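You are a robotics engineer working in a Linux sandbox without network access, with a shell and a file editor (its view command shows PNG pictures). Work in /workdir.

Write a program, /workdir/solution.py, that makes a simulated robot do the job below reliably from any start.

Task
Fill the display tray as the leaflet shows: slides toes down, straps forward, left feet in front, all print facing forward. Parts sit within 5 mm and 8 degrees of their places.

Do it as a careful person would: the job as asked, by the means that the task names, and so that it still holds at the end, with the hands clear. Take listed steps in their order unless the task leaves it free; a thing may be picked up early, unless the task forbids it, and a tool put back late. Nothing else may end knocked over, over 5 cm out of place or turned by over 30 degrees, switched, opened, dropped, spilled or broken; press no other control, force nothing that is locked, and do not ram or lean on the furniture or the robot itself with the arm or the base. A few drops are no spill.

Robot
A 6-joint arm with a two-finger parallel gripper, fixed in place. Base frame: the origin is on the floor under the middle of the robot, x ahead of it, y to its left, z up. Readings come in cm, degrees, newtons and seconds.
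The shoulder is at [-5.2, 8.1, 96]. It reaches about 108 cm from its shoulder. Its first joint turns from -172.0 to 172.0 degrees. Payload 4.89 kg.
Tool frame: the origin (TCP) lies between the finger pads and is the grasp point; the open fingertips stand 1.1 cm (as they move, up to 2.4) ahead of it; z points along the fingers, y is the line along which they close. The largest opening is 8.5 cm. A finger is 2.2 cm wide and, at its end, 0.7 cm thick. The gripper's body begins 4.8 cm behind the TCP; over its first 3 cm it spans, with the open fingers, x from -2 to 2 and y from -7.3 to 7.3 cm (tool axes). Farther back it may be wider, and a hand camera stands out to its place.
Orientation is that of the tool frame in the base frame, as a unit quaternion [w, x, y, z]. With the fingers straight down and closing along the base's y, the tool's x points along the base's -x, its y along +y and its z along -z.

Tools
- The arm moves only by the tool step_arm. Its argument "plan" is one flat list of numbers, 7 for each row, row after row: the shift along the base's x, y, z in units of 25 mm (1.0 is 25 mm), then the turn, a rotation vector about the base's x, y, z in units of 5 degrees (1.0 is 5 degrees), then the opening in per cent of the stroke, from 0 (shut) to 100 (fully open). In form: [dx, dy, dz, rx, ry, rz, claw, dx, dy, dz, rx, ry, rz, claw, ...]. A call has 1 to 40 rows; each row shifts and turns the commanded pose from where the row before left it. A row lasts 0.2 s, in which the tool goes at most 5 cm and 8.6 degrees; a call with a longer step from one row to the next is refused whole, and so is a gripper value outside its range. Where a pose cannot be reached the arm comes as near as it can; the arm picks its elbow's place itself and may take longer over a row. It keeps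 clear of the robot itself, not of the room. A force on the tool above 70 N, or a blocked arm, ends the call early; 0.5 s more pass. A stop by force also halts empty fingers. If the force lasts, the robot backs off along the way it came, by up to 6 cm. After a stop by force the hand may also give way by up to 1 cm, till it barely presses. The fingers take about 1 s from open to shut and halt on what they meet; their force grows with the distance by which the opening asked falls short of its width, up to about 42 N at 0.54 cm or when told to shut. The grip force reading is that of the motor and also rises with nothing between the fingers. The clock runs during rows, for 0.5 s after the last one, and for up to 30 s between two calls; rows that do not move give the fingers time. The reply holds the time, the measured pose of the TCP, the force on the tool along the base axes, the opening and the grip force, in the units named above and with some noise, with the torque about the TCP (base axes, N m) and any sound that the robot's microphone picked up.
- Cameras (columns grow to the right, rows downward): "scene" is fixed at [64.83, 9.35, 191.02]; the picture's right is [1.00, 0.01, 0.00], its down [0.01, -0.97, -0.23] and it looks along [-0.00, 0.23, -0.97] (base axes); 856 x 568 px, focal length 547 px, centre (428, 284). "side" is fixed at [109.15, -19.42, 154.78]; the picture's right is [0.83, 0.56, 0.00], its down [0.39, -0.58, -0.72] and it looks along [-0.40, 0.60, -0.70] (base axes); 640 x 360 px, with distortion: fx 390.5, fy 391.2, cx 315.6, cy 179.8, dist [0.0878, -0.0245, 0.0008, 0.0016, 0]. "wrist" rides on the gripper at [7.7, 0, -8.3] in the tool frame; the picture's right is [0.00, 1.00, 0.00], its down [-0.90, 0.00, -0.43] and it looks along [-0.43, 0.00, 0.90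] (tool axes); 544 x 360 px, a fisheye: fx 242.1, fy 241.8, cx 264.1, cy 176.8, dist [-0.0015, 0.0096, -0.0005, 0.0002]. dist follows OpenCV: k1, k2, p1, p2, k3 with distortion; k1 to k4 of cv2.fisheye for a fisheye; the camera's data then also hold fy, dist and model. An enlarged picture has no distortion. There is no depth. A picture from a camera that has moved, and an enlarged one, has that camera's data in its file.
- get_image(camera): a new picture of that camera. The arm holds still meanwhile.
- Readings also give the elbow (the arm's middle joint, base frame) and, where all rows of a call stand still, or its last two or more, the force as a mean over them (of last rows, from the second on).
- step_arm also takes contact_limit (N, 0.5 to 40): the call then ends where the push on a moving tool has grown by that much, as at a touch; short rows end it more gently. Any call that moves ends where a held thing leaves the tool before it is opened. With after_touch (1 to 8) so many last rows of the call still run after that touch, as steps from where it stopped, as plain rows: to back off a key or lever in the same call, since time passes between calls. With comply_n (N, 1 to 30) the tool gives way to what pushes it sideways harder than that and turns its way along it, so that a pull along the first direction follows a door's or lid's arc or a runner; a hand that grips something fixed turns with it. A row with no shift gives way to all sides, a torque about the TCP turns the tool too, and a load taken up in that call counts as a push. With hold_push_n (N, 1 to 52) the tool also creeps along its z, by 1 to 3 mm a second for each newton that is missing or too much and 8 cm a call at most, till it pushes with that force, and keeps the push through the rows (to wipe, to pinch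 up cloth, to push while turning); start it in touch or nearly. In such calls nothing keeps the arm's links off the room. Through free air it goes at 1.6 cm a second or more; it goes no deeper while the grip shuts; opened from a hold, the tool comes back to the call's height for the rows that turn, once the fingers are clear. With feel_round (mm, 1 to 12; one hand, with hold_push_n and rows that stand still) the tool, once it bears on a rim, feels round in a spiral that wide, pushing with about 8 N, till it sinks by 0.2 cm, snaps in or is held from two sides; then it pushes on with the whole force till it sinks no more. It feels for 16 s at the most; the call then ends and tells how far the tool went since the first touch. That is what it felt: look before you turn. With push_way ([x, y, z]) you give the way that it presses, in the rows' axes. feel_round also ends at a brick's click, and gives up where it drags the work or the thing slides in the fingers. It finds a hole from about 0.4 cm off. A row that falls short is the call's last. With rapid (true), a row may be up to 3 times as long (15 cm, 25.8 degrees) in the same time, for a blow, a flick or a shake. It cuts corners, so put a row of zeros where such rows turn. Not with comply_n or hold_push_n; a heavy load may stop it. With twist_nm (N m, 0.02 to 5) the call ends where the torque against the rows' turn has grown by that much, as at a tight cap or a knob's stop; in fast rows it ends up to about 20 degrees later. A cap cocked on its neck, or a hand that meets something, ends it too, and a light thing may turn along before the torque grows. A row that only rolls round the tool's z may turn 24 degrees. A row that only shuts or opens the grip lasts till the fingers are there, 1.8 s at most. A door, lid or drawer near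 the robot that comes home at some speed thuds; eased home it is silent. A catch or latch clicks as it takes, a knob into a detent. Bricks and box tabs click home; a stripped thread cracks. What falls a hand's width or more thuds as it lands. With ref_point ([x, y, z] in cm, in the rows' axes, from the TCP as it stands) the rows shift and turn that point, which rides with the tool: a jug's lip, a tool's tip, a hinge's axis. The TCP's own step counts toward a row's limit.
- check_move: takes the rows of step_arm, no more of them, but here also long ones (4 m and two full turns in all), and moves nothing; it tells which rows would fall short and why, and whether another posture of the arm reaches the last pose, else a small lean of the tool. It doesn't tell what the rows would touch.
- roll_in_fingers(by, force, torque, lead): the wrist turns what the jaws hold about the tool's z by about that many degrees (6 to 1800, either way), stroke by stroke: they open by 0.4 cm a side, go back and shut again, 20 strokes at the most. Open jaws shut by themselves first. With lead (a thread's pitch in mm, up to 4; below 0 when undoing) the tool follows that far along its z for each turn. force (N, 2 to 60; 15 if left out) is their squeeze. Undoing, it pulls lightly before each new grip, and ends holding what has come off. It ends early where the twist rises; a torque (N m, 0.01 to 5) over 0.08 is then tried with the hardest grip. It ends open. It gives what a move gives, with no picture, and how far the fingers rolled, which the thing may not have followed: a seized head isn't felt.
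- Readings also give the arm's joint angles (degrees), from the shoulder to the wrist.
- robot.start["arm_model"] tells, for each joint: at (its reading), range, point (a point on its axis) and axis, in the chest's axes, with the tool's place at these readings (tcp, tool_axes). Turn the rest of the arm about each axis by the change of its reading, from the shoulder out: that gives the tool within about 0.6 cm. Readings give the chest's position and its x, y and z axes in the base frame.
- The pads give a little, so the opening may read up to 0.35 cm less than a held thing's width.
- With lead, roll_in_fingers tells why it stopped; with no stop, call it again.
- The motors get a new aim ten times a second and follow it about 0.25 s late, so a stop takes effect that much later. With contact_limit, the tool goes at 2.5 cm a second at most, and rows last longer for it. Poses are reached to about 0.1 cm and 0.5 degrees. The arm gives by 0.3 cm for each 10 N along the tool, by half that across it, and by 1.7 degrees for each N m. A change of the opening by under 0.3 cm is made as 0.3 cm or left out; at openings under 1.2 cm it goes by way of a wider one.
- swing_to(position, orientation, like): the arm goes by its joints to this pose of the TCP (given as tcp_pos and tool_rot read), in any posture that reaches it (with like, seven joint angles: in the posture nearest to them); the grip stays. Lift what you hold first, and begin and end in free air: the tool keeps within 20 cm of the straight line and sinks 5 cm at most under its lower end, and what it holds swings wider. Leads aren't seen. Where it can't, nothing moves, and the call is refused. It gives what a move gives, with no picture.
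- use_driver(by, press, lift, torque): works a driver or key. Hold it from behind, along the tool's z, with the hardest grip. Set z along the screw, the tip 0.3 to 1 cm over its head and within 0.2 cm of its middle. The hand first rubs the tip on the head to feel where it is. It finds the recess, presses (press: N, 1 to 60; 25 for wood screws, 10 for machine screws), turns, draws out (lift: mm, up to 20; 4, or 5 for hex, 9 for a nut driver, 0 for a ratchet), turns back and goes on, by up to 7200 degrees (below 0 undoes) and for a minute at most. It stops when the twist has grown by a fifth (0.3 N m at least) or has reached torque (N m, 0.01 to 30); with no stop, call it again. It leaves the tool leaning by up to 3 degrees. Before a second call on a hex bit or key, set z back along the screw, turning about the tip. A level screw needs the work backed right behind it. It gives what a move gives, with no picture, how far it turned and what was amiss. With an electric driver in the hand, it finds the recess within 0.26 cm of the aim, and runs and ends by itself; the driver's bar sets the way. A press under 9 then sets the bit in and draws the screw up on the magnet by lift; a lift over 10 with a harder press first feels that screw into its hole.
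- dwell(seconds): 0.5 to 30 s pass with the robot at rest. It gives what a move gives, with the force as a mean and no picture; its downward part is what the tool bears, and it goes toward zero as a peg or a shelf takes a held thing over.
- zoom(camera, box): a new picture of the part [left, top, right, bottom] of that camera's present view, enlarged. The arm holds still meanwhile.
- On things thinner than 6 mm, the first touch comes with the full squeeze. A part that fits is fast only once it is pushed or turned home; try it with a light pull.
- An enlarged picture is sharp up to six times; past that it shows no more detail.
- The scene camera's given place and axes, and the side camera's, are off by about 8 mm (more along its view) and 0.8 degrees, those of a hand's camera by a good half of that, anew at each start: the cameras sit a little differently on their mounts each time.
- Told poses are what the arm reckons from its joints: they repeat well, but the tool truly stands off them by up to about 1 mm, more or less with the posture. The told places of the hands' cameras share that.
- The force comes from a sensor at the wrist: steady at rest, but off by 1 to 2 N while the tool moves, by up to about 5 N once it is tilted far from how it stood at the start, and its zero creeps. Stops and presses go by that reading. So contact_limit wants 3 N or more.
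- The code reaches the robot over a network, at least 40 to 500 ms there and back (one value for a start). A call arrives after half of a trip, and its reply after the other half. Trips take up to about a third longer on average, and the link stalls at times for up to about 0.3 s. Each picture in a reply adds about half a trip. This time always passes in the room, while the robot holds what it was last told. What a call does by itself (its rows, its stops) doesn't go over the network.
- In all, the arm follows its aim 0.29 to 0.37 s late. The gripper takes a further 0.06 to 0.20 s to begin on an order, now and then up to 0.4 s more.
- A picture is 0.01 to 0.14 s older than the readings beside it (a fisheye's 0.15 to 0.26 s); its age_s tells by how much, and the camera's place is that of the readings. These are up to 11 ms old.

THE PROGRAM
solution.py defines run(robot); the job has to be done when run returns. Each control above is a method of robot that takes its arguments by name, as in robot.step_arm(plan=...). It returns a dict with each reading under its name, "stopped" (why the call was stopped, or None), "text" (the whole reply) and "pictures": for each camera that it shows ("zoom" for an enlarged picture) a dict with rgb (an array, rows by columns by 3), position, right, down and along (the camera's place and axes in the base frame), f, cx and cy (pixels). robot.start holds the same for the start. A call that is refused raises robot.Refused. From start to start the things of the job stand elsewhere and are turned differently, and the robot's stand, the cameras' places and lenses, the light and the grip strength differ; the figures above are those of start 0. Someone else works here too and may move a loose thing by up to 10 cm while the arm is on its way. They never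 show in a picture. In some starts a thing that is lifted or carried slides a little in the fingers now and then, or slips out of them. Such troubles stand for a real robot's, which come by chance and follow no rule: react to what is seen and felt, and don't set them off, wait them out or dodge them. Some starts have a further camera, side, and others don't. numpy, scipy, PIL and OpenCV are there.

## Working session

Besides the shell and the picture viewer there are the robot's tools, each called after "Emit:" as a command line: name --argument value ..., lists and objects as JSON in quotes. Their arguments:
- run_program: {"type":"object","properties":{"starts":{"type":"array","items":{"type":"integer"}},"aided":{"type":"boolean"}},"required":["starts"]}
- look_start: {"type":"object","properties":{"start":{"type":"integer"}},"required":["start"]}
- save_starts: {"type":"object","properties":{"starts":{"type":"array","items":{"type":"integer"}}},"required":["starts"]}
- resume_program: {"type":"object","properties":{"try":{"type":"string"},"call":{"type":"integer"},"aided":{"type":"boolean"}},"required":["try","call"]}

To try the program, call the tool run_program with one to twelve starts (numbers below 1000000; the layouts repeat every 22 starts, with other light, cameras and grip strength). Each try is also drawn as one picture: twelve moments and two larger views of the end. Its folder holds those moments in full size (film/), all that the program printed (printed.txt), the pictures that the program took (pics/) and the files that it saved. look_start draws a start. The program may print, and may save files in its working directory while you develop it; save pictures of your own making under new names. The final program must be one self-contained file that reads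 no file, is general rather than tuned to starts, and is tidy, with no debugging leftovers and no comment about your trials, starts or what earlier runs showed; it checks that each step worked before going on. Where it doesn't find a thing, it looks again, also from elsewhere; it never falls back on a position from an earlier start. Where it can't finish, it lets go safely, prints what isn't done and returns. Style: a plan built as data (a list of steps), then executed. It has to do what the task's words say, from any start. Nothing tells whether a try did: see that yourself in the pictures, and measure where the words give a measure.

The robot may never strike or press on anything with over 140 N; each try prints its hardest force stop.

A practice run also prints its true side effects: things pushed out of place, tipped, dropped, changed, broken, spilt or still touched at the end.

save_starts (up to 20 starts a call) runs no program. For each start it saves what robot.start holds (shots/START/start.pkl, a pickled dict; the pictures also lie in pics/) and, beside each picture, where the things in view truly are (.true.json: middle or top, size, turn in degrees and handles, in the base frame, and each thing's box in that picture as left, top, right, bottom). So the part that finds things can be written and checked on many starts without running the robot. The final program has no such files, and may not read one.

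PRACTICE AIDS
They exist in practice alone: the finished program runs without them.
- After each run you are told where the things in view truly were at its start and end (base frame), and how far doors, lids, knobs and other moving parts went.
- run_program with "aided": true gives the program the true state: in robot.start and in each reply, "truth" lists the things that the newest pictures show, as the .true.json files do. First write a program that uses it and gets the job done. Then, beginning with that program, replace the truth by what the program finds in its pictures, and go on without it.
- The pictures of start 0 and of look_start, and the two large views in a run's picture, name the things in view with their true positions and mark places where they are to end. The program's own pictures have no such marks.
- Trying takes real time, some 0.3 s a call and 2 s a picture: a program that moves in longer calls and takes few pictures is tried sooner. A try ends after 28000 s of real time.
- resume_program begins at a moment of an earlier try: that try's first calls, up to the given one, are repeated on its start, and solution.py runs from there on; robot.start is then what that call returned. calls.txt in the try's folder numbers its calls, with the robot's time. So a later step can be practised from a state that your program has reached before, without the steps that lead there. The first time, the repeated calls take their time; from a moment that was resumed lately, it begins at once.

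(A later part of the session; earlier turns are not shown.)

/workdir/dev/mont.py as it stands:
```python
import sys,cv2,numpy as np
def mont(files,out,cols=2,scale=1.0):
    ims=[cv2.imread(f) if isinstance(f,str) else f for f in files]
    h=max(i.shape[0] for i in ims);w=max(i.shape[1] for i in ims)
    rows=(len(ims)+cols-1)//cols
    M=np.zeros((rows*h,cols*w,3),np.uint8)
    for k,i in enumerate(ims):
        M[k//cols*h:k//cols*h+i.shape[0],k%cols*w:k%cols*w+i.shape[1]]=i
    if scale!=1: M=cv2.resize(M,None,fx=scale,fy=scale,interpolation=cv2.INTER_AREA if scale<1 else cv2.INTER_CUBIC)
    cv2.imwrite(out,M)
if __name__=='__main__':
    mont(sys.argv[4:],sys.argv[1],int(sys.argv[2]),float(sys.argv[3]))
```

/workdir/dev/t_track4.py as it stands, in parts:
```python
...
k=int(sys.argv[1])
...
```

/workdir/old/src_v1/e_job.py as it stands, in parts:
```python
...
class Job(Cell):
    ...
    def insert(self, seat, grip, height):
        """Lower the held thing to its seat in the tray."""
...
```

Emit:
run_program --starts '[300,301,302,303,304,305,306,307,308,309]'

```text
start 300: the program ran to its end; ended at 1302 s after 524 calls; force stops 0; side effects: none; picture: runs/073_start300/film.png
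truly, at the start (base frame, cm): display tray middle [58.2, 64.6, 79.6], turned -45.0 degrees; long divider middle [49.6, 55.3, 79.2], turned -36.0 degrees; short divider middle [85.2, 34.4, 79.2], turned 18.0 degrees; short divider middle [86.3, 31.1, 79.2], turned 18.0 degrees; short divider middle [87.4, 27.8, 79.2], turned 18.0 degrees; pink left-foot toddler slide middle [33.0, 69.3, 76.4], turned -43.0 degrees; pink right-foot toddler slide middle [81.3, 47.2, 76.4], turned 135.0 degrees; pink size clip middle [42.0, 49.7, 77.1], turned -46.0 degrees; green left-foot toddler slide middle [60.9, 38.5, 76.4], turned -54.0 degrees; green right-foot toddler slide middle [44.5, 91.7, 76.4], turned -55.0 degrees; green size clip middle [34.5, 57.7, 77.1], turned -46.0 degrees; orange left-foot toddler slide middle [31.2, 93.1, 76.4], turned 143.0 degrees; orange right-foot toddler slide middle [75.9, 52.6, 76.4], turned -44.0 degrees; orange size clip middle [45.8, 45.7, 77.1], turned -46.0 degrees; purple left-foot toddler slide middle [66.8, 31.4, 76.4], turned 139.0 degrees; purple right-foot toddler slide middle [25.3, 73.6, 76.4], turned -49.0 degrees
truly, at the end (base frame, cm): display tray middle [57.3, 63.1, 79.6], turned -46.0 degrees; long divider middle [57.1, 62.8, 79.1], turned -46.0 degrees; short divider middle [52.3, 67.7, 79.1], turned 44.0 degrees; short divider middle [57.1, 62.8, 79.1], turned 44.0 degrees; short divider middle [61.8, 57.9, 79.1], turned 43.0 degrees; pink left-foot toddler slide middle [48.1, 68.4, 81.9], turned 134.0 degrees; pink right-foot toddler slide middle [52.2, 72.1, 81.9], turned 134.0 degrees; pink size clip middle [46.0, 66.2, 83.0], turned -46.0 degrees; green left-foot toddler slide middle [52.8, 63.5, 81.9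], turned 134.0 degrees; green right-foot toddler slide middle [56.8, 67.3, 81.8], turned 134.0 degrees; green size clip middle [50.7, 61.3, 83.0], turned -46.0 degrees; orange left-foot toddler slide middle [57.6, 58.6, 81.9], turned 134.0 degrees; orange right-foot toddler slide middle [61.4, 62.6, 81.9], turned 134.0 degrees; orange size clip middle [55.3, 56.6, 83.0], turned -46.0 degrees; purple left-foot toddler slide middle [62.3, 53.7, 81.9], turned 134.0 degrees; purple right-foot toddler slide middle [66.3, 57.6, 81.9], turned 134.0 degrees
The tray is filled.

start 301: the program ran to its end; ended at 1472 s after 595 calls; force stops 0; side effects: none; picture: runs/073_start301/film.png
truly, at the start (base frame, cm): display tray middle [65.1, 62.0, 79.6], turned -44.0 degrees; long divider middle [55.0, 56.2, 79.2], turned -39.0 degrees; short divider middle [84.1, 30.5, 79.2], turned 33.0 degrees; short divider middle [86.0, 27.6, 79.2], turned 33.0 degrees; short divider middle [87.9, 24.7, 79.2], turned 33.0 degrees; pink left-foot toddler slide middle [40.0, 67.5, 76.4], turned -42.0 degrees; pink right-foot toddler slide middle [89.9, 47.6, 76.4], turned 125.0 degrees; pink size clip middle [48.3, 47.9, 77.1], turned -45.0 degrees; green left-foot toddler slide middle [69.2, 39.8, 76.4], turned -48.0 degrees; green right-foot toddler slide middle [45.7, 85.9, 76.4], turned -36.0 degrees; green size clip middle [40.5, 55.6, 77.1], turned -45.0 degrees; orange left-foot toddler slide middle [28.5, 83.4, 76.4], turned 149.0 degrees; orange right-foot toddler slide middle [81.3, 51.6, 76.4], turned -43.0 degrees; orange size clip middle [52.3, 44.1, 77.1], turned -45.0 degrees; purple left-foot toddler slide middle [73.4, 31.9, 76.4], turned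 134.0 degrees; purple right-foot toddler slide middle [33.0, 71.9, 76.4], turned -45.0 degrees
truly, at the end (base frame, cm): display tray middle [60.2, 58.7, 79.6], turned -44.0 degrees; long divider middle [60.1, 58.4, 79.1], turned -44.0 degrees; short divider middle [55.2, 63.1, 79.1], turned 45.0 degrees; short divider middle [60.0, 58.4, 79.1], turned 46.0 degrees; short divider middle [64.9, 53.7, 79.1], turned 46.0 degrees; pink left-foot toddler slide middle [51.1, 63.5, 81.9], turned 136.0 degrees; pink right-foot toddler slide middle [55.0, 67.5, 81.9], turned 136.0 degrees; pink size clip middle [48.8, 61.6, 83.0], turned -44.0 degrees; green left-foot toddler slide middle [55.9, 58.9, 81.9], turned 136.0 degrees; green right-foot toddler slide middle [59.7, 62.9, 81.9], turned 136.0 degrees; green size clip middle [53.7, 56.8, 83.0], turned -44.0 degrees; orange left-foot toddler slide middle [60.7, 54.2, 81.9], turned 136.0 degrees; orange right-foot toddler slide middle [64.6, 58.1, 81.9], turned 136.0 degrees; orange size clip middle [58.6, 52.0, 83.0], turned -44.0 degrees; purple left-foot toddler slide middle [65.4, 49.6, 81.8], turned 136.0 degrees; purple right-foot toddler slide middle [69.4, 53.4, 81.9], turned 136.0 degrees
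The tray is filled.

start 302: the program ran to its end; ended at 1563 s after 697 calls; force stops 0; side effects: none; picture: runs/073_start302/film.png
truly, at the start (base frame, cm): display tray middle [54.8, 52.9, 79.6], turned -48.0 degrees; long divider middle [43.5, 44.4, 79.2], turned -49.0 degrees; short divider middle [72.1, 16.4, 79.2], turned 45.0 degrees; short divider middle [74.5, 13.9, 79.2], turned 45.0 degrees; short divider middle [77.0, 11.5, 79.2], turned 45.0 degrees; pink left-foot toddler slide middle [28.1, 55.9, 76.4], turned -44.0 degrees; pink right-foot toddler slide middle [80.1, 32.2, 76.4], turned 117.0 degrees; pink size clip middle [38.6, 38.5, 77.1], turned -46.0 degrees; green left-foot toddler slide middle [56.8, 26.2, 76.4], turned -45.0 degrees; green right-foot toddler slide middle [47.0, 84.2, 76.4], turned -14.0 degrees; green size clip middle [31.0, 46.5, 77.1], turned -46.0 degrees; orange left-foot toddler slide middle [16.2, 74.3, 76.4], turned 132.0 degrees; orange right-foot toddler slide middle [73.4, 43.4, 76.4], turned -39.0 degrees; orange size clip middle [42.4, 34.6, 77.1], turned -46.0 degrees; purple left-foot toddler slide middle [65.1, 19.6, 76.4], turned 135.0 degrees; purple right-foot toddler slide middle [23.8, 64.0, 76.4], turned -37.0 degrees
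truly, at the end (base frame, cm): display tray middle [55.6, 53.2, 79.6], turned -48.0 degrees; long divider middle [55.4, 53.0, 79.1], turned -48.0 degrees; short divider middle [50.8, 58.0, 79.1], turned 41.0 degrees; short divider middle [55.3, 53.0, 79.1], turned 41.0 degrees; short divider middle [59.9, 47.9, 79.1], turned 44.0 degrees; pink left-foot toddler slide middle [46.6, 58.9, 81.9], turned 132.0 degrees; pink right-foot toddler slide middle [50.7, 62.6, 81.9], turned 132.0 degrees; pink size clip middle [44.4, 56.8, 83.0], turned -48.0 degrees; green left-foot toddler slide middle [51.2, 53.8, 81.9], turned 132.0 degrees; green right-foot toddler slide middle [55.4, 57.5, 81.9], turned 132.0 degrees; green size clip middle [48.9, 51.8, 83.0], turned -48.0 degrees; orange left-foot toddler slide middle [55.6, 48.9, 81.9], turned 132.0 degrees; orange right-foot toddler slide middle [59.7, 52.6, 81.9], turned 132.0 degrees; orange size clip middle [53.3, 46.9, 83.0], turned -48.0 degrees; purple left-foot toddler slide middle [60.2, 43.8, 81.9], turned 132.0 degrees; purple right-foot toddler slide middle [63.8, 47.8, 81.9], turned 131.0 degrees
The tray is filled.

start 303: the program ran to its end; ended at 1304 s after 548 calls; force stops 0; side effects: none; picture: runs/073_start303/film.png
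truly, at the start (base frame, cm): display tray middle [41.9, 63.8, 79.6], turned -41.0 degrees; long divider middle [32.9, 52.6, 79.2], turned -42.0 degrees; short divider middle [68.1, 29.6, 79.2], turned 38.0 degrees; short divider middle [70.2, 26.8, 79.2], turned 38.0 degrees; short divider middle [72.3, 24.0, 79.2], turned 38.0 degrees; pink left-foot toddler slide middle [17.4, 65.9, 76.4], turned -45.0 degrees; pink right-foot toddler slide middle [71.7, 47.1, 76.4], turned 134.0 degrees; pink size clip middle [28.4, 46.6, 77.1], turned -43.0 degrees; green left-foot toddler slide middle [48.3, 39.1, 76.4], turned -45.0 degrees; green right-foot toddler slide middle [29.5, 93.4, 76.4], turned -52.0 degrees; green size clip middle [20.4, 54.1, 77.1], turned -43.0 degrees; orange left-foot toddler slide middle [11.9, 90.1, 76.4], turned 149.0 degrees; orange right-foot toddler slide middle [61.9, 53.4, 76.4], turned -59.0 degrees; orange size clip middle [32.4, 42.8, 77.1], turned -43.0 degrees; purple left-foot toddler slide middle [59.3, 34.9, 76.4], turned 126.0 degrees; purple right-foot toddler slide middle [11.6, 73.0, 76.4], turned -50.0 degrees
truly, at the end (base frame, cm): display tray middle [43.2, 65.2, 79.6], turned -41.0 degrees; long divider middle [43.0, 65.0, 79.1], turned -41.0 degrees; short divider middle [37.8, 69.5, 79.1], turned 49.0 degrees; short divider middle [43.0, 65.0, 79.1], turned 48.0 degrees; short divider middle [48.0, 60.5, 79.1], turned 48.0 degrees; pink left-foot toddler slide middle [33.6, 69.8, 81.9], turned 139.0 degrees; pink right-foot toddler slide middle [37.2, 73.9, 81.9], turned 139.0 degrees; pink size clip middle [31.7, 67.4, 83.0], turned -41.0 degrees; green left-foot toddler slide middle [38.9, 65.1, 81.9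], turned 139.0 degrees; green right-foot toddler slide middle [42.5, 69.3, 81.9], turned 139.0 degrees; green size clip middle [36.7, 63.0, 83.0], turned -41.0 degrees; orange left-foot toddler slide middle [43.8, 60.8, 81.9], turned 139.0 degrees; orange right-foot toddler slide middle [47.5, 64.9, 81.9], turned 139.0 degrees; orange size clip middle [41.8, 58.5, 83.0], turned -41.0 degrees; purple left-foot toddler slide middle [48.9, 56.3, 81.9], turned 139.0 degrees; purple right-foot toddler slide middle [52.3, 60.2, 81.9], turned 136.0 degrees
The tray is filled.

start 304: the program ran to its end; ended at 1118 s after 510 calls; force stops 0; side effects: none; picture: runs/073_start304/film.png
truly, at the start (base frame, cm): display tray middle [50.8, 57.2, 79.6], turned -44.0 degrees; long divider middle [39.6, 46.7, 79.2], turned -51.0 degrees; short divider middle [71.2, 22.0, 79.2], turned 69.0 degrees; short divider middle [74.4, 20.8, 79.2], turned 69.0 degrees; short divider middle [77.7, 19.6, 79.2], turned 69.0 degrees; pink left-foot toddler slide middle [27.2, 62.4, 76.4], turned -43.0 degrees; pink right-foot toddler slide middle [75.8, 41.6, 76.4], turned 136.0 degrees; pink size clip middle [34.0, 41.8, 77.1], turned -48.0 degrees; green left-foot toddler slide middle [54.3, 32.7, 76.4], turned -35.0 degrees; green right-foot toddler slide middle [37.3, 81.2, 76.4], turned -49.0 degrees; green size clip middle [26.6, 50.0, 77.1], turned -48.0 degrees; orange left-foot toddler slide middle [24.9, 88.0, 76.4], turned 133.0 degrees; orange right-foot toddler slide middle [69.4, 48.1, 76.4], turned -44.0 degrees; orange size clip middle [37.7, 37.7, 77.1], turned -48.0 degrees; purple left-foot toddler slide middle [62.6, 27.9, 76.4], turned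 137.0 degrees; purple right-foot toddler slide middle [21.1, 68.6, 76.4], turned -47.0 degrees
truly, at the end (base frame, cm): display tray middle [51.4, 57.8, 79.6], turned -44.0 degrees; long divider middle [51.2, 57.7, 79.1], turned -44.0 degrees; short divider middle [46.4, 62.4, 79.1], turned 46.0 degrees; short divider middle [51.2, 57.7, 79.1], turned 46.0 degrees; short divider middle [56.0, 52.9, 79.1], turned 46.0 degrees; pink left-foot toddler slide middle [42.1, 62.9, 81.9], turned 136.0 degrees; pink right-foot toddler slide middle [46.0, 66.9, 81.9], turned 136.0 degrees; pink size clip middle [40.1, 60.6, 83.0], turned -44.0 degrees; green left-foot toddler slide middle [47.0, 58.2, 81.9], turned 136.0 degrees; green right-foot toddler slide middle [50.9, 62.1, 81.9], turned 136.0 degrees; green size clip middle [44.9, 55.9, 83.0], turned -44.0 degrees; orange left-foot toddler slide middle [51.8, 53.5, 81.9], turned 136.0 degrees; orange right-foot toddler slide middle [55.7, 57.3, 81.9], turned 135.0 degrees; orange size clip middle [49.7, 51.2, 83.0], turned -44.0 degrees; purple left-foot toddler slide middle [56.6, 48.7, 81.9], turned 136.0 degrees; purple right-foot toddler slide middle [60.6, 52.4, 81.9], turned 135.0 degrees
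The tray is filled.

start 305: the program ran to its end; ended at 1333 s after 598 calls; force stops 0; side effects: none; picture: runs/073_start305/film.png
truly, at the start (base frame, cm): display tray middle [52.0, 60.1, 79.6], turned -46.0 degrees; long divider middle [45.0, 49.6, 79.2], turned -36.0 degrees; short divider middle [75.0, 26.3, 79.2], turned 36.0 degrees; short divider middle [77.1, 23.5, 79.2], turned 36.0 degrees; short divider middle [79.2, 20.7, 79.2], turned 36.0 degrees; pink left-foot toddler slide middle [31.3, 68.1, 76.4], turned -43.0 degrees; pink right-foot toddler slide middle [77.1, 41.7, 76.4], turned 131.0 degrees; pink size clip middle [37.8, 44.2, 77.1], turned -42.0 degrees; green left-foot toddler slide middle [58.0, 35.3, 76.4], turned -49.0 degrees; green right-foot toddler slide middle [45.0, 86.3, 76.4], turned -55.0 degrees; green size clip middle [29.6, 51.6, 77.1], turned -42.0 degrees; orange left-foot toddler slide middle [16.4, 80.0, 76.4], turned 119.0 degrees; orange right-foot toddler slide middle [69.6, 48.0, 76.4], turned -56.0 degrees; orange size clip middle [41.9, 40.6, 77.1], turned -42.0 degrees; purple left-foot toddler slide middle [64.3, 29.0, 76.4], turned 139.0 degrees; purple right-foot toddler slide middle [22.0, 70.5, 76.4], turned -47.0 degrees
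truly, at the end (base frame, cm): display tray middle [52.2, 59.9, 79.6], turned -50.0 degrees; long divider middle [51.9, 59.7, 79.1], turned -50.0 degrees; short divider middle [47.5, 64.9, 79.1], turned 40.0 degrees; short divider middle [51.9, 59.7, 79.1], turned 40.0 degrees; short divider middle [56.3, 54.5, 79.1], turned 40.0 degrees; pink left-foot toddler slide middle [43.3, 65.8, 81.9], turned 130.0 degrees; pink right-foot toddler slide middle [47.6, 69.3, 81.9], turned 130.0 degrees; pink size clip middle [41.1, 63.8, 83.0], turned -50.0 degrees; green left-foot toddler slide middle [47.7, 60.7, 81.9], turned 130.0 degrees; green right-foot toddler slide middle [52.1, 64.1, 81.9], turned 130.0 degrees; green size clip middle [45.5, 58.6, 83.0], turned -50.0 degrees; orange left-foot toddler slide middle [52.1, 55.5, 81.8], turned 130.0 degrees; orange right-foot toddler slide middle [56.4, 59.0, 81.9], turned 131.0 degrees; orange size clip middle [49.8, 53.5, 83.0], turned -50.0 degrees; purple left-foot toddler slide middle [56.5, 50.3, 81.9], turned 130.0 degrees; purple right-foot toddler slide middle [60.7, 53.9, 81.9], turned 130.0 degrees
The tray is filled.

start 306: the program ran to its end; ended at 1164 s after 496 calls; force stops 0; side effects: none; picture: runs/073_start306/film.png
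truly, at the start (base frame, cm): display tray middle [60.2, 52.9, 79.6], turned -41.0 degrees; long divider middle [50.7, 45.5, 79.2], turned -52.0 degrees; short divider middle [79.8, 17.8, 79.2], turned 67.0 degrees; short divider middle [83.1, 16.4, 79.2], turned 67.0 degrees; short divider middle [86.3, 15.1, 79.2], turned 67.0 degrees; pink left-foot toddler slide middle [37.4, 58.2, 76.4], turned -46.0 degrees; pink right-foot toddler slide middle [84.4, 35.5, 76.4], turned 129.0 degrees; pink size clip middle [46.5, 40.3, 77.1], turned -46.0 degrees; green left-foot toddler slide middle [65.0, 29.2, 76.4], turned -40.0 degrees; green right-foot toddler slide middle [50.5, 73.4, 76.4], turned -60.0 degrees; green size clip middle [38.9, 48.3, 77.1], turned -46.0 degrees; orange left-foot toddler slide middle [37.5, 86.1, 76.4], turned 121.0 degrees; orange right-foot toddler slide middle [77.4, 41.7, 76.4], turned -41.0 degrees; orange size clip middle [50.3, 36.3, 77.1], turned -46.0 degrees; purple left-foot toddler slide middle [71.7, 23.0, 76.4], turned 141.0 degrees; purple right-foot toddler slide middle [30.3, 62.9, 76.4], turned -41.0 degrees
truly, at the end (base frame, cm): display tray middle [60.8, 53.8, 79.6], turned -42.0 degrees; long divider middle [60.6, 53.6, 79.1], turned -42.0 degrees; short divider middle [55.6, 58.2, 79.1], turned 48.0 degrees; short divider middle [60.6, 53.6, 79.1], turned 48.0 degrees; short divider middle [65.6, 49.0, 79.1], turned 48.0 degrees; pink left-foot toddler slide middle [51.3, 58.6, 81.9], turned 138.0 degrees; pink right-foot toddler slide middle [55.1, 62.6, 81.9], turned 138.0 degrees; pink size clip middle [49.4, 56.2, 83.0], turned -42.0 degrees; green left-foot toddler slide middle [56.5, 53.9, 81.9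], turned 138.0 degrees; green right-foot toddler slide middle [60.1, 58.1, 81.9], turned 138.0 degrees; green size clip middle [54.4, 51.6, 83.0], turned -42.0 degrees; orange left-foot toddler slide middle [61.4, 49.4, 81.9], turned 138.0 degrees; orange right-foot toddler slide middle [65.1, 53.5, 81.9], turned 138.0 degrees; orange size clip middle [59.2, 47.2, 83.0], turned -42.0 degrees; purple left-foot toddler slide middle [66.4, 44.8, 81.9], turned 138.0 degrees; purple right-foot toddler slide middle [70.1, 48.9, 81.9], turned 138.0 degrees
The tray is filled.

start 307: the program ran to its end; ended at 1156 s after 521 calls; force stops 0; side effects: none; picture: runs/073_start307/film.png
truly, at the start (base frame, cm): display tray middle [47.7, 54.9, 79.6], turned -46.0 degrees; long divider middle [38.8, 47.3, 79.2], turned -46.0 degrees; short divider middle [63.8, 16.1, 79.2], turned 51.0 degrees; short divider middle [66.5, 13.9, 79.2], turned 51.0 degrees; short divider middle [69.2, 11.7, 79.2], turned 51.0 degrees; pink left-foot toddler slide middle [25.0, 59.9, 76.4], turned -39.0 degrees; pink right-foot toddler slide middle [76.1, 37.3, 76.4], turned 147.0 degrees; pink size clip middle [35.3, 42.6, 77.1], turned -46.0 degrees; green left-foot toddler slide middle [54.8, 34.8, 76.4], turned -46.0 degrees; green right-foot toddler slide middle [39.1, 86.0, 76.4], turned -44.0 degrees; green size clip middle [27.7, 50.5, 77.1], turned -46.0 degrees; orange left-foot toddler slide middle [15.7, 81.5, 76.4], turned 130.0 degrees; orange right-foot toddler slide middle [69.2, 45.3, 76.4], turned -45.0 degrees; orange size clip middle [39.1, 38.6, 77.1], turned -46.0 degrees; purple left-foot toddler slide middle [57.6, 25.7, 76.4], turned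 139.0 degrees; purple right-foot toddler slide middle [23.1, 72.0, 76.4], turned -45.0 degrees
truly, at the end (base frame, cm): display tray middle [48.4, 55.6, 79.6], turned -46.0 degrees; long divider middle [48.2, 55.3, 79.1], turned -46.0 degrees; short divider middle [43.5, 60.2, 79.1], turned 43.0 degrees; short divider middle [48.2, 55.3, 79.1], turned 43.0 degrees; short divider middle [52.9, 50.4, 79.1], turned 44.0 degrees; pink left-foot toddler slide middle [39.2, 61.0, 81.9], turned 134.0 degrees; pink right-foot toddler slide middle [43.3, 64.7, 81.9], turned 134.0 degrees; pink size clip middle [37.2, 58.7, 83.0], turned -46.0 degrees; green left-foot toddler slide middle [43.9, 56.1, 81.9], turned 134.0 degrees; green right-foot toddler slide middle [48.1, 59.7, 81.9], turned 134.0 degrees; green size clip middle [41.8, 53.9, 83.0], turned -46.0 degrees; orange left-foot toddler slide middle [48.6, 51.2, 81.9], turned 134.0 degrees; orange right-foot toddler slide middle [52.6, 54.9, 81.9], turned 134.0 degrees; orange size clip middle [46.4, 49.1, 83.0], turned -46.0 degrees; purple left-foot toddler slide middle [53.4, 46.1, 81.9], turned 133.0 degrees; purple right-foot toddler slide middle [57.5, 49.9, 81.9], turned 134.0 degrees
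The tray is filled.

start 308: the program ran to its end; ended at 1328 s after 544 calls; force stops 0; side effects: none; picture: runs/073_start308/film.png
truly, at the start (base frame, cm): display tray middle [60.0, 50.8, 79.6], turned -43.0 degrees; long divider middle [50.3, 44.6, 79.2], turned -38.0 degrees; short divider middle [83.5, 18.4, 79.2], turned 31.0 degrees; short divider middle [85.3, 15.4, 79.2], turned 31.0 degrees; short divider middle [87.1, 12.4, 79.2], turned 31.0 degrees; pink left-foot toddler slide middle [36.2, 56.3, 76.4], turned -45.0 degrees; pink right-foot toddler slide middle [91.7, 37.1, 76.4], turned 102.0 degrees; pink size clip middle [45.1, 38.8, 77.1], turned -45.0 degrees; green left-foot toddler slide middle [65.6, 27.8, 76.4], turned -46.0 degrees; green right-foot toddler slide middle [47.6, 83.7, 76.4], turned -33.0 degrees; green size clip middle [37.3, 46.7, 77.1], turned -45.0 degrees; orange left-foot toddler slide middle [32.3, 85.0, 76.4], turned 142.0 degrees; orange right-foot toddler slide middle [77.4, 40.0, 76.4], turned -50.0 degrees; orange size clip middle [48.9, 34.9, 77.1], turned -45.0 degrees; purple left-foot toddler slide middle [76.1, 25.1, 76.4], turned 134.0 degrees; purple right-foot toddler slide middle [30.3, 63.4, 76.4], turned -50.0 degrees
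truly, at the end (base frame, cm): display tray middle [60.7, 51.7, 79.6], turned -45.0 degrees; long divider middle [60.5, 51.4, 79.1], turned -45.0 degrees; short divider middle [55.7, 56.2, 79.1], turned 45.0 degrees; short divider middle [60.5, 51.4, 79.1], turned 45.0 degrees; short divider middle [65.4, 46.6, 79.1], turned 45.0 degrees; pink left-foot toddler slide middle [51.5, 56.8, 81.9], turned 135.0 degrees; pink right-foot toddler slide middle [55.4, 60.8, 81.9], turned 135.0 degrees; pink size clip middle [49.4, 54.6, 83.0], turned -45.0 degrees; green left-foot toddler slide middle [56.4, 52.0, 81.9], turned 135.0 degrees; green right-foot toddler slide middle [60.2, 55.9, 81.9], turned 135.0 degrees; green size clip middle [54.2, 49.8, 83.0], turned -45.0 degrees; orange left-foot toddler slide middle [61.0, 47.3, 81.9], turned 135.0 degrees; orange right-foot toddler slide middle [65.1, 51.1, 81.9], turned 135.0 degrees; orange size clip middle [58.9, 45.1, 83.0], turned -45.0 degrees; purple left-foot toddler slide middle [65.9, 42.4, 81.9], turned 135.0 degrees; purple right-foot toddler slide middle [69.8, 46.3, 81.9], turned 134.0 degrees
The tray is filled.

start 309: the program ran to its end; ended at 1801 s after 765 calls; force stops 0; side effects: none; picture: runs/073_start309/film.png
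truly, at the start (base frame, cm): display tray middle [55.4, 55.3, 79.6], turned -40.0 degrees; long divider middle [47.4, 47.1, 79.2], turned -42.0 degrees; short divider middle [80.2, 26.5, 79.2], turned 35.0 degrees; short divider middle [82.3, 23.7, 79.2], turned 35.0 degrees; short divider middle [84.3, 20.8, 79.2], turned 35.0 degrees; pink left-foot toddler slide middle [31.5, 58.6, 76.4], turned -42.0 degrees; pink right-foot toddler slide middle [80.7, 39.0, 76.4], turned 141.0 degrees; pink size clip middle [42.2, 41.6, 77.1], turned -49.0 degrees; green left-foot toddler slide middle [61.4, 31.1, 76.4], turned -44.0 degrees; green right-foot toddler slide middle [52.2, 84.3, 76.4], turned -37.0 degrees; green size clip middle [34.9, 49.9, 77.1], turned -49.0 degrees; orange left-foot toddler slide middle [32.7, 84.6, 76.4], turned 123.0 degrees; orange right-foot toddler slide middle [74.2, 44.5, 76.4], turned -43.0 degrees; orange size clip middle [45.8, 37.5, 77.1], turned -49.0 degrees; purple left-foot toddler slide middle [68.6, 26.2, 76.4], turned 136.0 degrees; purple right-foot toddler slide middle [25.0, 66.2, 76.4], turned -47.0 degrees
truly, at the end (base frame, cm): display tray middle [55.7, 55.8, 79.6], turned -42.0 degrees; long divider middle [55.5, 55.6, 79.1], turned -42.0 degrees; short divider middle [50.4, 60.1, 79.1], turned 48.0 degrees; short divider middle [55.5, 55.6, 79.1], turned 48.0 degrees; short divider middle [60.5, 51.1, 79.1], turned 48.0 degrees; pink left-foot toddler slide middle [46.2, 60.4, 81.9], turned 138.0 degrees; pink right-foot toddler slide middle [49.7, 64.8, 81.9], turned 138.0 degrees; pink size clip middle [44.2, 58.1, 83.0], turned -42.0 degrees; green left-foot toddler slide middle [51.4, 55.8, 81.9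], turned 138.0 degrees; green right-foot toddler slide middle [55.0, 59.8, 81.9], turned 137.0 degrees; green size clip middle [49.2, 53.7, 83.0], turned -42.0 degrees; orange left-foot toddler slide middle [56.2, 51.5, 81.9], turned 138.0 degrees; orange right-foot toddler slide middle [59.9, 55.6, 81.9], turned 137.0 degrees; orange size clip middle [54.2, 49.1, 83.0], turned -42.0 degrees; purple left-foot toddler slide middle [61.4, 46.9, 81.9], turned 138.0 degrees; purple right-foot toddler slide middle [65.1, 50.9, 81.9], turned 138.0 degrees
Stopped (star: the hand has no room to take it). Not done: star, look over the tray, put right what has shifted.
```

```bash
cd /workdir && ls runs/073_start309 runs/073_start309/film; cat dev/fin.py; python3 dev/fin.py 73
```

```text
runs/073_start309:
calls.txt
film
film.png
pics
printed.txt
solution.py

runs/073_start309/film:
00_0s.png
01_64s.png
02_108s.png
03_180s.png
04_294s.png
05_418s.png
06_647s.png
07_844s.png
08_1039s.png
09_1281s.png
10_1499s.png
11_1801s.png
# usage: fin.py RUN : the front view of each try's last look over the tray
import glob,sys,cv2,numpy as np
sys.path.insert(0,'/workdir/dev')
from mont import mont
out=[]
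for d in sorted(glob.glob(f'/workdir/runs/{int(sys.argv[1]):03d}_start*')):
    if 'filled' not in open(d+'/printed.txt').read(): continue
    fs=sorted(glob.glob(d+'/pics/*_zoom.png'),key=lambda f:int(f.split('/')[-1].split('_')[0]))
    im=cv2.imread(fs[-2])[::-1,::-1].copy(); h,w=im.shape[:2]; im=cv2.resize(im[:int(h*.85),int(w*.08):int(w*.92)],(400,400),interpolation=cv2.INTER_AREA)
    cv2.putText(im,d.split('start')[1],(5,390),0,0.7,(0,255,255),2); out.append(im)
mont(out,'/workdir/v/a.png',int(np.ceil(len(out)/3)) if len(out)>8 else 4)
```

View /workdir/v/a.png

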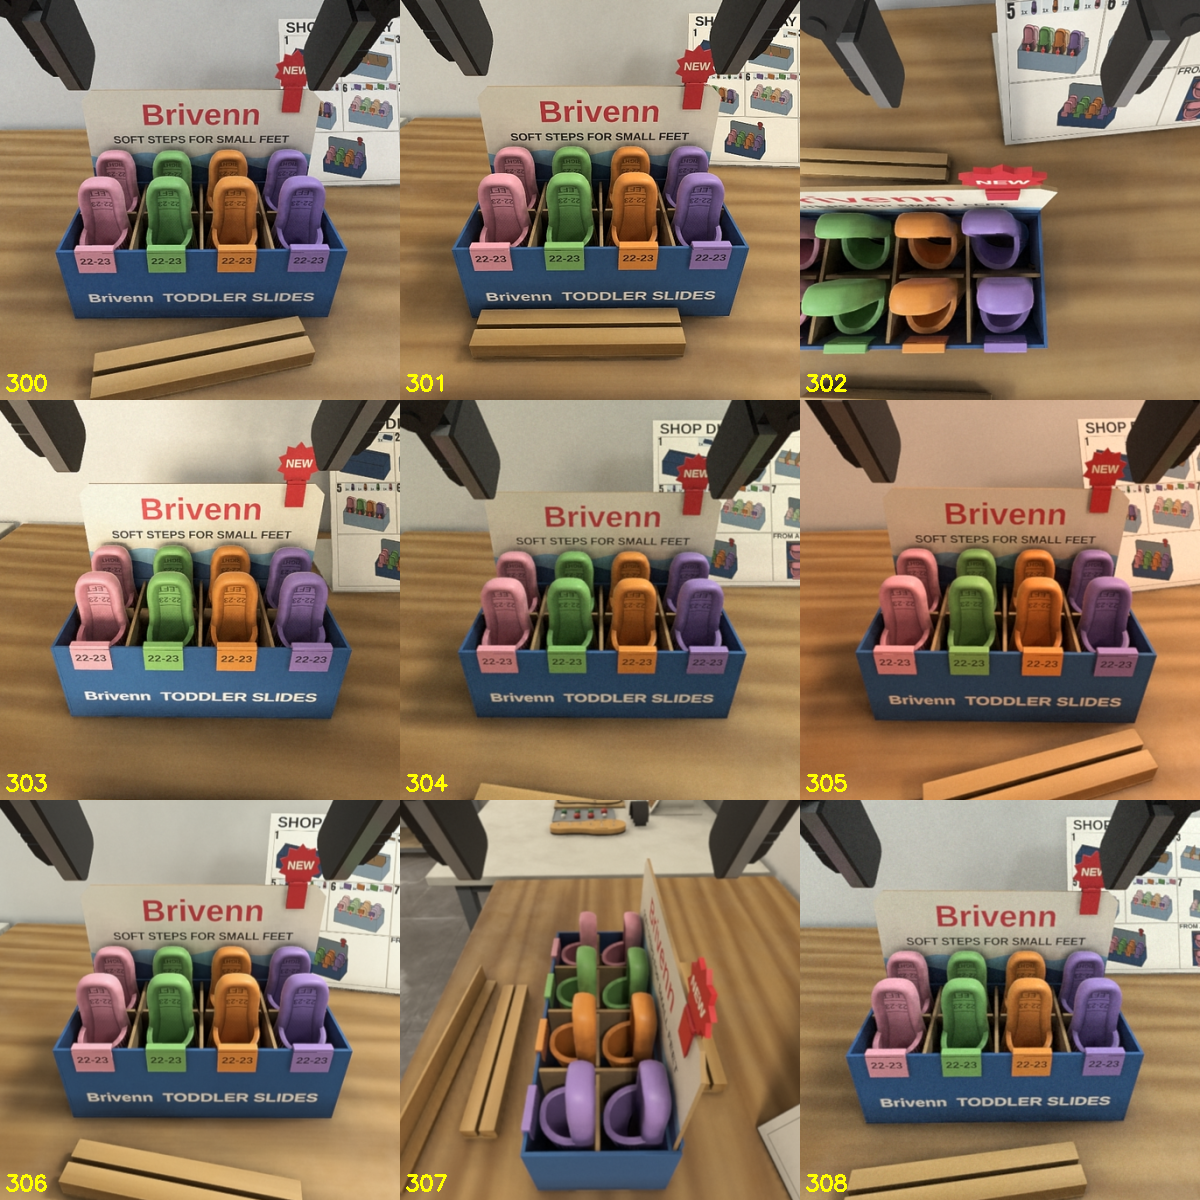

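View /workdir/runs/073_start309/film.png

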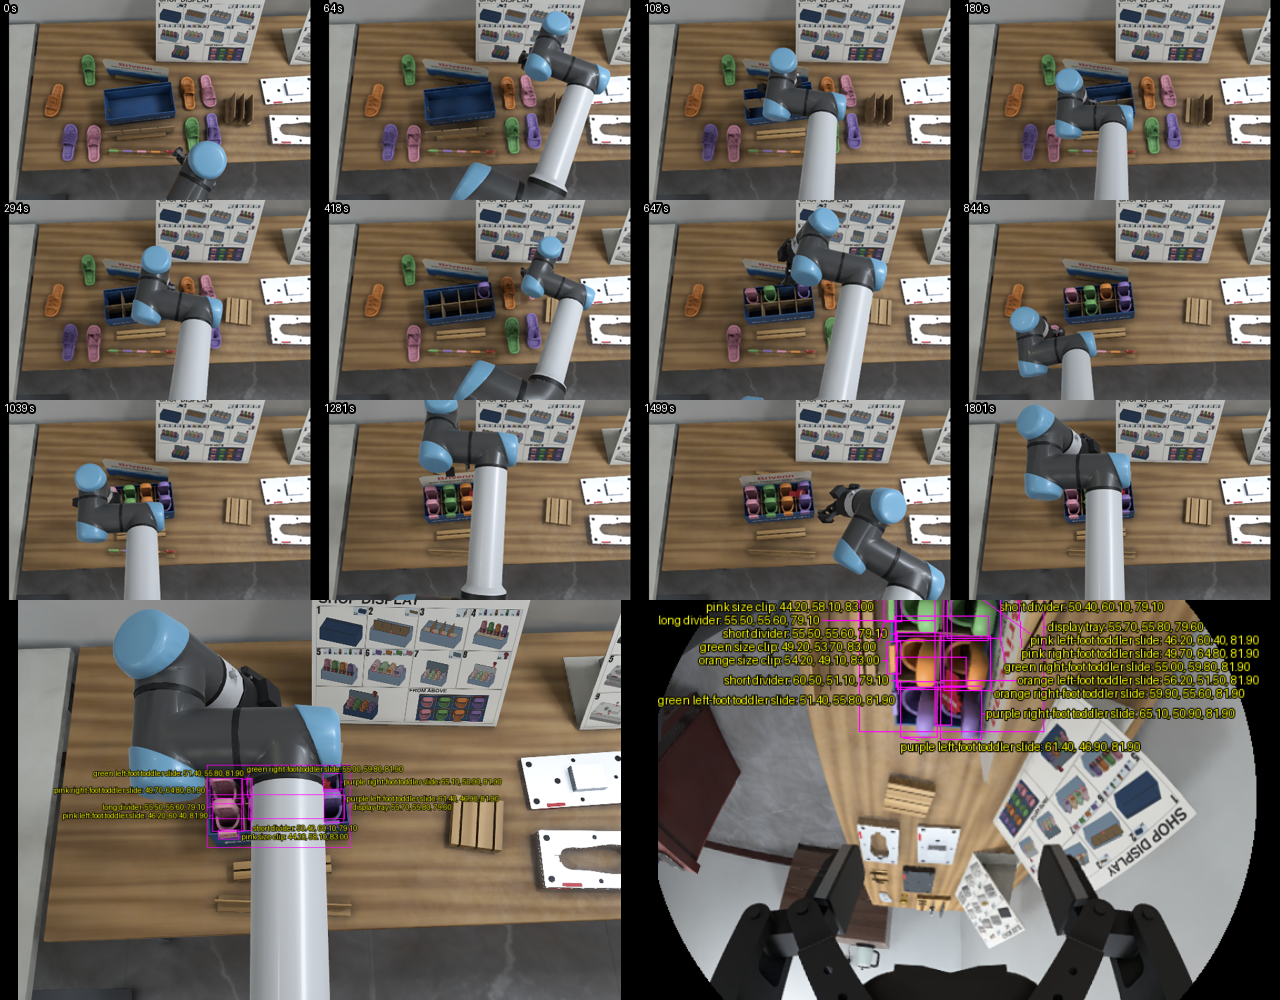

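```bash
cd /workdir && grep -n "^COLUMN\|^FEET\|DIVIDER_Y" src/c_things.py | head; cat > dev/meas.py <<'E'
# rows: start; tray x y yaw; long; 3 short; then pink L,R,clip; green L,R,clip; orange L,R,clip; purple L,R   (x y yaw each)
import sys,numpy as np
C=[-10.2,-3.4,3.4,10.2]
want=[('long',0,-.33,0)]+[(f's{k}',x,-.35,90) for k,x in enumerate((-6.8,0,6.8))]
for c,x in zip('pgou',C): want+=[(c+'L',x,-3.11,180),(c+'R',x,2.46,180)]+([(c+'c',x,-6.1,0)] if c!='u' else [])
for line in sys.stdin:
    v=[float(a) for a in line.replace(',',' ').split()]
    if not v: continue
    P=np.array(v[1:]).reshape(-1,3); t=P[0]; a=np.radians(t[2]); R=np.array([[np.cos(a),np.sin(a)],[-np.sin(a),np.cos(a)]])
    E=[(n,*(R@(p[:2]-t[:2])-(x,y)),(p[2]-t[2]-w+180)%360-180) for (n,x,y,w),p in zip(want,P[1:])]
    print(int(v[0]),' '.join(f'{n}{x:+.1f}{y:+.1f}' + (f'/{w:.0f}' if abs(w)>1.5 else '') for n,x,y,w in E),'| worst %s %.2f'%max(((n,np.hypot(x,y)) for n,x,y,w in E),key=lambda k:k[1]))
E
python3 dev/meas.py <<'E'
300 57.3 63.1 -46 57.1 62.8 -46 52.3 67.7 44 57.1 62.8 44 61.8 57.9 43 48.1 68.4 134 52.2 72.1 134 46.0 66.2 -46 52.8 63.5 134 56.8 67.3 134 50.7 61.3 -46 57.6 58.6 134 61.4 62.6 134 55.3 56.6 -46 62.3 53.7 134 66.3 57.6 134
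301 60.2 58.7 -44 60.1 58.4 -44 55.2 63.1 45 60.0 58.4 46 64.9 53.7 46 51.1 63.5 136 55.0 67.5 136 48.8 61.6 -44 55.9 58.9 136 59.7 62.9 136 53.7 56.8 -44 60.7 54.2 136 64.6 58.1 136 58.6 52.0 -44 65.4 49.6 136 69.4 53.4 136
302 55.6 53.2 -48 55.4 53.0 -48 50.8 58.0 41 55.3 53.0 41 59.9 47.9 44 46.6 58.9 132 50.7 62.6 132 44.4 56.8 -48 51.2 53.8 132 55.4 57.5 132 48.9 51.8 -48 55.6 48.9 132 59.7 52.6 132 53.3 46.9 -48 60.2 43.8 132 63.8 47.8 131
303 43.2 65.2 -41 43.0 65.0 -41 37.8 69.5 49 43.0 65.0 48 48.0 60.5 48 33.6 69.8 139 37.2 73.9 139 31.7 67.4 -41 38.9 65.1 139 42.5 69.3 139 36.7 63.0 -41 43.8 60.8 139 47.5 64.9 139 41.8 58.5 -41 48.9 56.3 139 52.3 60.2 136
304 51.4 57.8 -44 51.2 57.7 -44 46.4 62.4 46 51.2 57.7 46 56.0 52.9 46 42.1 62.9 136 46.0 66.9 136 40.1 60.6 -44 47.0 58.2 136 50.9 62.1 136 44.9 55.9 -44 51.8 53.5 136 55.7 57.3 135 49.7 51.2 -44 56.6 48.7 136 60.6 52.4 135
305 52.2 59.9 -50 51.9 59.7 -50 47.5 64.9 40 51.9 59.7 40 56.3 54.5 40 43.3 65.8 130 47.6 69.3 130 41.1 63.8 -50 47.7 60.7 130 52.1 64.1 130 45.5 58.6 -50 52.1 55.5 130 56.4 59.0 131 49.8 53.5 -50 56.5 50.3 130 60.7 53.9 130
306 60.8 53.8 -42 60.6 53.6 -42 55.6 58.2 48 60.6 53.6 48 65.6 49.0 48 51.3 58.6 138 55.1 62.6 138 49.4 56.2 -42 56.5 53.9 138 60.1 58.1 138 54.4 51.6 -42 61.4 49.4 138 65.1 53.5 138 59.2 47.2 -42 66.4 44.8 138 70.1 48.9 138
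307 48.4 55.6 -46 48.2 55.3 -46 43.5 60.2 43 48.2 55.3 43 52.9 50.4 44 39.2 61.0 134 43.3 64.7 134 37.2 58.7 -46 43.9 56.1 134 48.1 59.7 134 41.8 53.9 -46 48.6 51.2 134 52.6 54.9 134 46.4 49.1 -46 53.4 46.1 133 57.5 49.9 134
308 60.7 51.7 -45 60.5 51.4 -45 55.7 56.2 45 60.5 51.4 45 65.4 46.6 45 51.5 56.8 135 55.4 60.8 135 49.4 54.6 -45 56.4 52.0 135 60.2 55.9 135 54.2 49.8 -45 61.0 47.3 135 65.1 51.1 135 58.9 45.1 -45 65.9 42.4 135 69.8 46.3 134
309 55.7 55.8 -42 55.5 55.6 -42 50.4 60.1 48 55.5 55.6 48 60.5 51.1 48 46.2 60.4 138 49.7 64.8 138 44.2 58.1 -42 51.4 55.8 138 55.0 59.8 137 49.2 53.7 -42 56.2 51.5 138 59.9 55.6 137 54.2 49.1 -42 61.4 46.9 138 65.1 50.9 138
E
tail -60 runs/073_start302/calls.txt | awk '{printf "%s:%s:%s ",$1,$2,substr($4,1,1)}'; ls runs/073_start302/pics | tail -3
```

```text
106:COLUMN, RACK_PITCH, DIVIDER_Y = 6.8, 3.5, -0.35
254:COLUMNS = {"pink": -1.5 * COLUMN, "green": -0.5 * COLUMN, "orange": 0.5 * COLUMN, "purple": 1.5 * COLUMN}
256:FEET = {"right": (-0.08, 4.82), "left": (0.08, -0.75)}  # where the soles stand in a column: left feet in front
300 long+0.1-0.0 s0+0.0-0.1 s1+0.1-0.0 s2+0.1-0.0 pL-0.0+0.2 pR+0.2+0.1 pc+0.1+0.1 gL-0.0+0.2 gR+0.0+0.1 gc+0.1+0.1 oL+0.0+0.2 oR-0.2+0.1 oc-0.1+0.1 uL+0.0+0.2 uR+0.0+0.2 | worst oR 0.24
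301 long+0.1+0.0 s0+0.1+0.0 s1+0.1-0.0 s2+0.1+0.0 pL+0.3+0.2 pR+0.3+0.3 pc-0.0+0.3 gL+0.2+0.3 gR+0.1+0.2 gc+0.0+0.2 oL+0.1+0.2 oR+0.2+0.2 oc+0.1+0.2 uL-0.1+0.2 uR+0.1+0.1 | worst pR 0.43
302 long+0.0+0.0 s0+0.0-0.0 s1-0.1-0.0 s2+0.0-0.0/2 pL-0.1+0.2 pR-0.1+0.2 pc+0.0+0.2 gL+0.0+0.2 gR+0.1+0.3 gc-0.0+0.2 oL-0.2+0.2 oR-0.2+0.2 oc-0.3+0.2 uL-0.1+0.2 uR-0.7+0.0 | worst uR 0.70
303 long-0.0+0.0 s0-0.1+0.1 s1-0.0+0.1 s2-0.1-0.0 pL-0.1+0.3 pR-0.0+0.2 pc+0.1+0.2 gL+0.2+0.2 gR+0.2+0.2 gc-0.1+0.2 oL-0.1+0.2 oR+0.0+0.1 oc-0.1+0.1 uL-0.1+0.1 uR-0.1-0.3/-3 | worst gL 0.31
304 long-0.1+0.1 s0+0.0+0.2 s1-0.1+0.1 s2-0.1+0.0 pL-0.0+0.3 pR-0.0+0.3 pc+0.1+0.3 gL-0.0+0.3 gR+0.1+0.3 gc+0.0+0.2 oL-0.1+0.3 oR+0.0+0.2 oc-0.0+0.2 uL-0.1+0.2 uR+0.2+0.0 | worst gL 0.34
305 long-0.0-0.0 s0-0.1-0.0 s1-0.0-0.0 s2-0.0+0.0 pL-0.0+0.1 pR+0.0+0.1 pc+0.1+0.1 gL-0.1+0.2 gR+0.1+0.2 gc+0.1+0.1 oL-0.1+0.2 oR-0.0+0.2 oc-0.0+0.1 uL-0.1+0.2 uR-0.1+0.2 | worst uL 0.25
306 long-0.0+0.0 s0-0.0+0.1 s1-0.0+0.1 s2-0.0-0.0 pL-0.1+0.3 pR+0.1+0.3 pc+0.1+0.3 gL+0.1+0.3 gR+0.0+0.3 gc+0.1+0.2 oL-0.0+0.2 oR-0.0+0.2 oc-0.2+0.1 uL-0.0+0.2 uR-0.0+0.1 | worst gL 0.34
307 long+0.1-0.0 s0+0.1+0.0 s1+0.1-0.0 s2+0.1-0.0 pL-0.1+0.2 pR+0.1+0.2 pc+0.2+0.2 gL-0.1+0.2 gR+0.2+0.2 gc+0.0+0.2 oL-0.1+0.2 oR+0.0+0.1 oc-0.1+0.1 uL+0.1+0.1 uR+0.2+0.1 | worst gR 0.30
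308 long+0.1-0.0 s0+0.1-0.0 s1+0.1-0.0 s2+0.1+0.1 pL+0.1+0.2 pR+0.0+0.2 pc+0.2+0.2 gL+0.1+0.3 gR+0.1+0.2 gc+0.1+0.2 oL-0.1+0.2 oR+0.1+0.2 oc-0.0+0.2 uL+0.1+0.2 uR+0.1+0.2 | worst gL 0.32
309 long-0.0+0.0 s0-0.0-0.0 s1-0.0+0.1 s2-0.1+0.1 pL+0.1+0.2 pR-0.3+0.2 pc+0.1+0.1 gL+0.2+0.2 gR+0.2+0.0 gc-0.0+0.2 oL-0.2+0.2 oR-0.1+0.2 oc-0.0+0.1 uL-0.0+0.3 uR+0.1+0.2 | worst pR 0.35
638:1444.9:s 639:1446.2:s 640:1448.9:s 641:1449.0:z 642:1450.6:s 643:1452.0:s 644:1453.8:s 645:1456.0:s 646:1456.1:z 647:1457.7:s 648:1459.1:s 649:1460.5:s 650:1461.9:s 651:1464.4:s 652:1464.5:z 653:1466.1:s 654:1467.5:s 655:1468.9:s 656:1470.3:s 657:1473.5:s 658:1475.1:s 659:1477.0:s 660:1480.6:s 661:1480.8:z 662:1484.2:s 663:1484.4:z 664:1488.0:s 665:1488.1:z 666:1493.2:s 667:1493.3:z 668:1499.6:s 669:1499.7:z 670:1502.8:s 671:1504.2:s 672:1506.0:s 673:1507.7:s 674:1511.3:s 675:1511.5:z 676:1511.7:z 677:1513.3:s 678:1514.7:s 679:1516.1:s 680:1517.5:s 681:1520.9:s 682:1522.3:s 683:1524.3:s 684:1529.1:s 685:1529.2:z 686:1536.3:s 687:1536.4:z 688:1541.5:s 689:1541.6:z 690:1544.5:s 691:1544.7:z 692:1550.8:s 693:1550.9:z 694:1557.1:s 695:1557.2:z 696:1562.5:s 697:1562.7:z 755_zoom.png
757_zoom.json
757_zoom.png
```

```bash
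cd /workdir && cat > dev/lastp.py <<'E'
# usage: lastp.py RUN START cols size i j k ... : zoom pictures of a clean run by index (negative from the end)
import glob,sys,cv2,numpy as np
sys.path.insert(0,'/workdir/dev')
from mont import mont
d=f'/workdir/runs/{int(sys.argv[1]):03d}_start{sys.argv[2]}'; s=int(sys.argv[4])
fs=sorted(glob.glob(d+'/pics/*_zoom.png'),key=lambda f:int(f.split('/')[-1].split('_')[0]))
Zs=[l.split()[0] for l in open(d+'/calls.txt') if 'zoom' in l]; fs=fs[len(fs)-len(Zs):]
out=[]
for a in sys.argv[5:]:
    k=Zs.index(a[1:]) if a[0]=='c' else int(a)
    im=cv2.resize(cv2.imread(fs[k])[::-1,::-1].copy(),(s,s),interpolation=cv2.INTER_AREA); cv2.putText(im,f'{k} c{Zs[k]}',(5,20),0,0.6,(0,255,255),2); out.append(im)
mont(out,'/workdir/v/a.png',int(sys.argv[3]))
E
python3 dev/lastp.py 73 302 4 480 -16 -15 -14 -13 -12 -11 -10 -9 -8 -7 -6 -5 -4 -3 -2 -1
```

```text
(no output)
```

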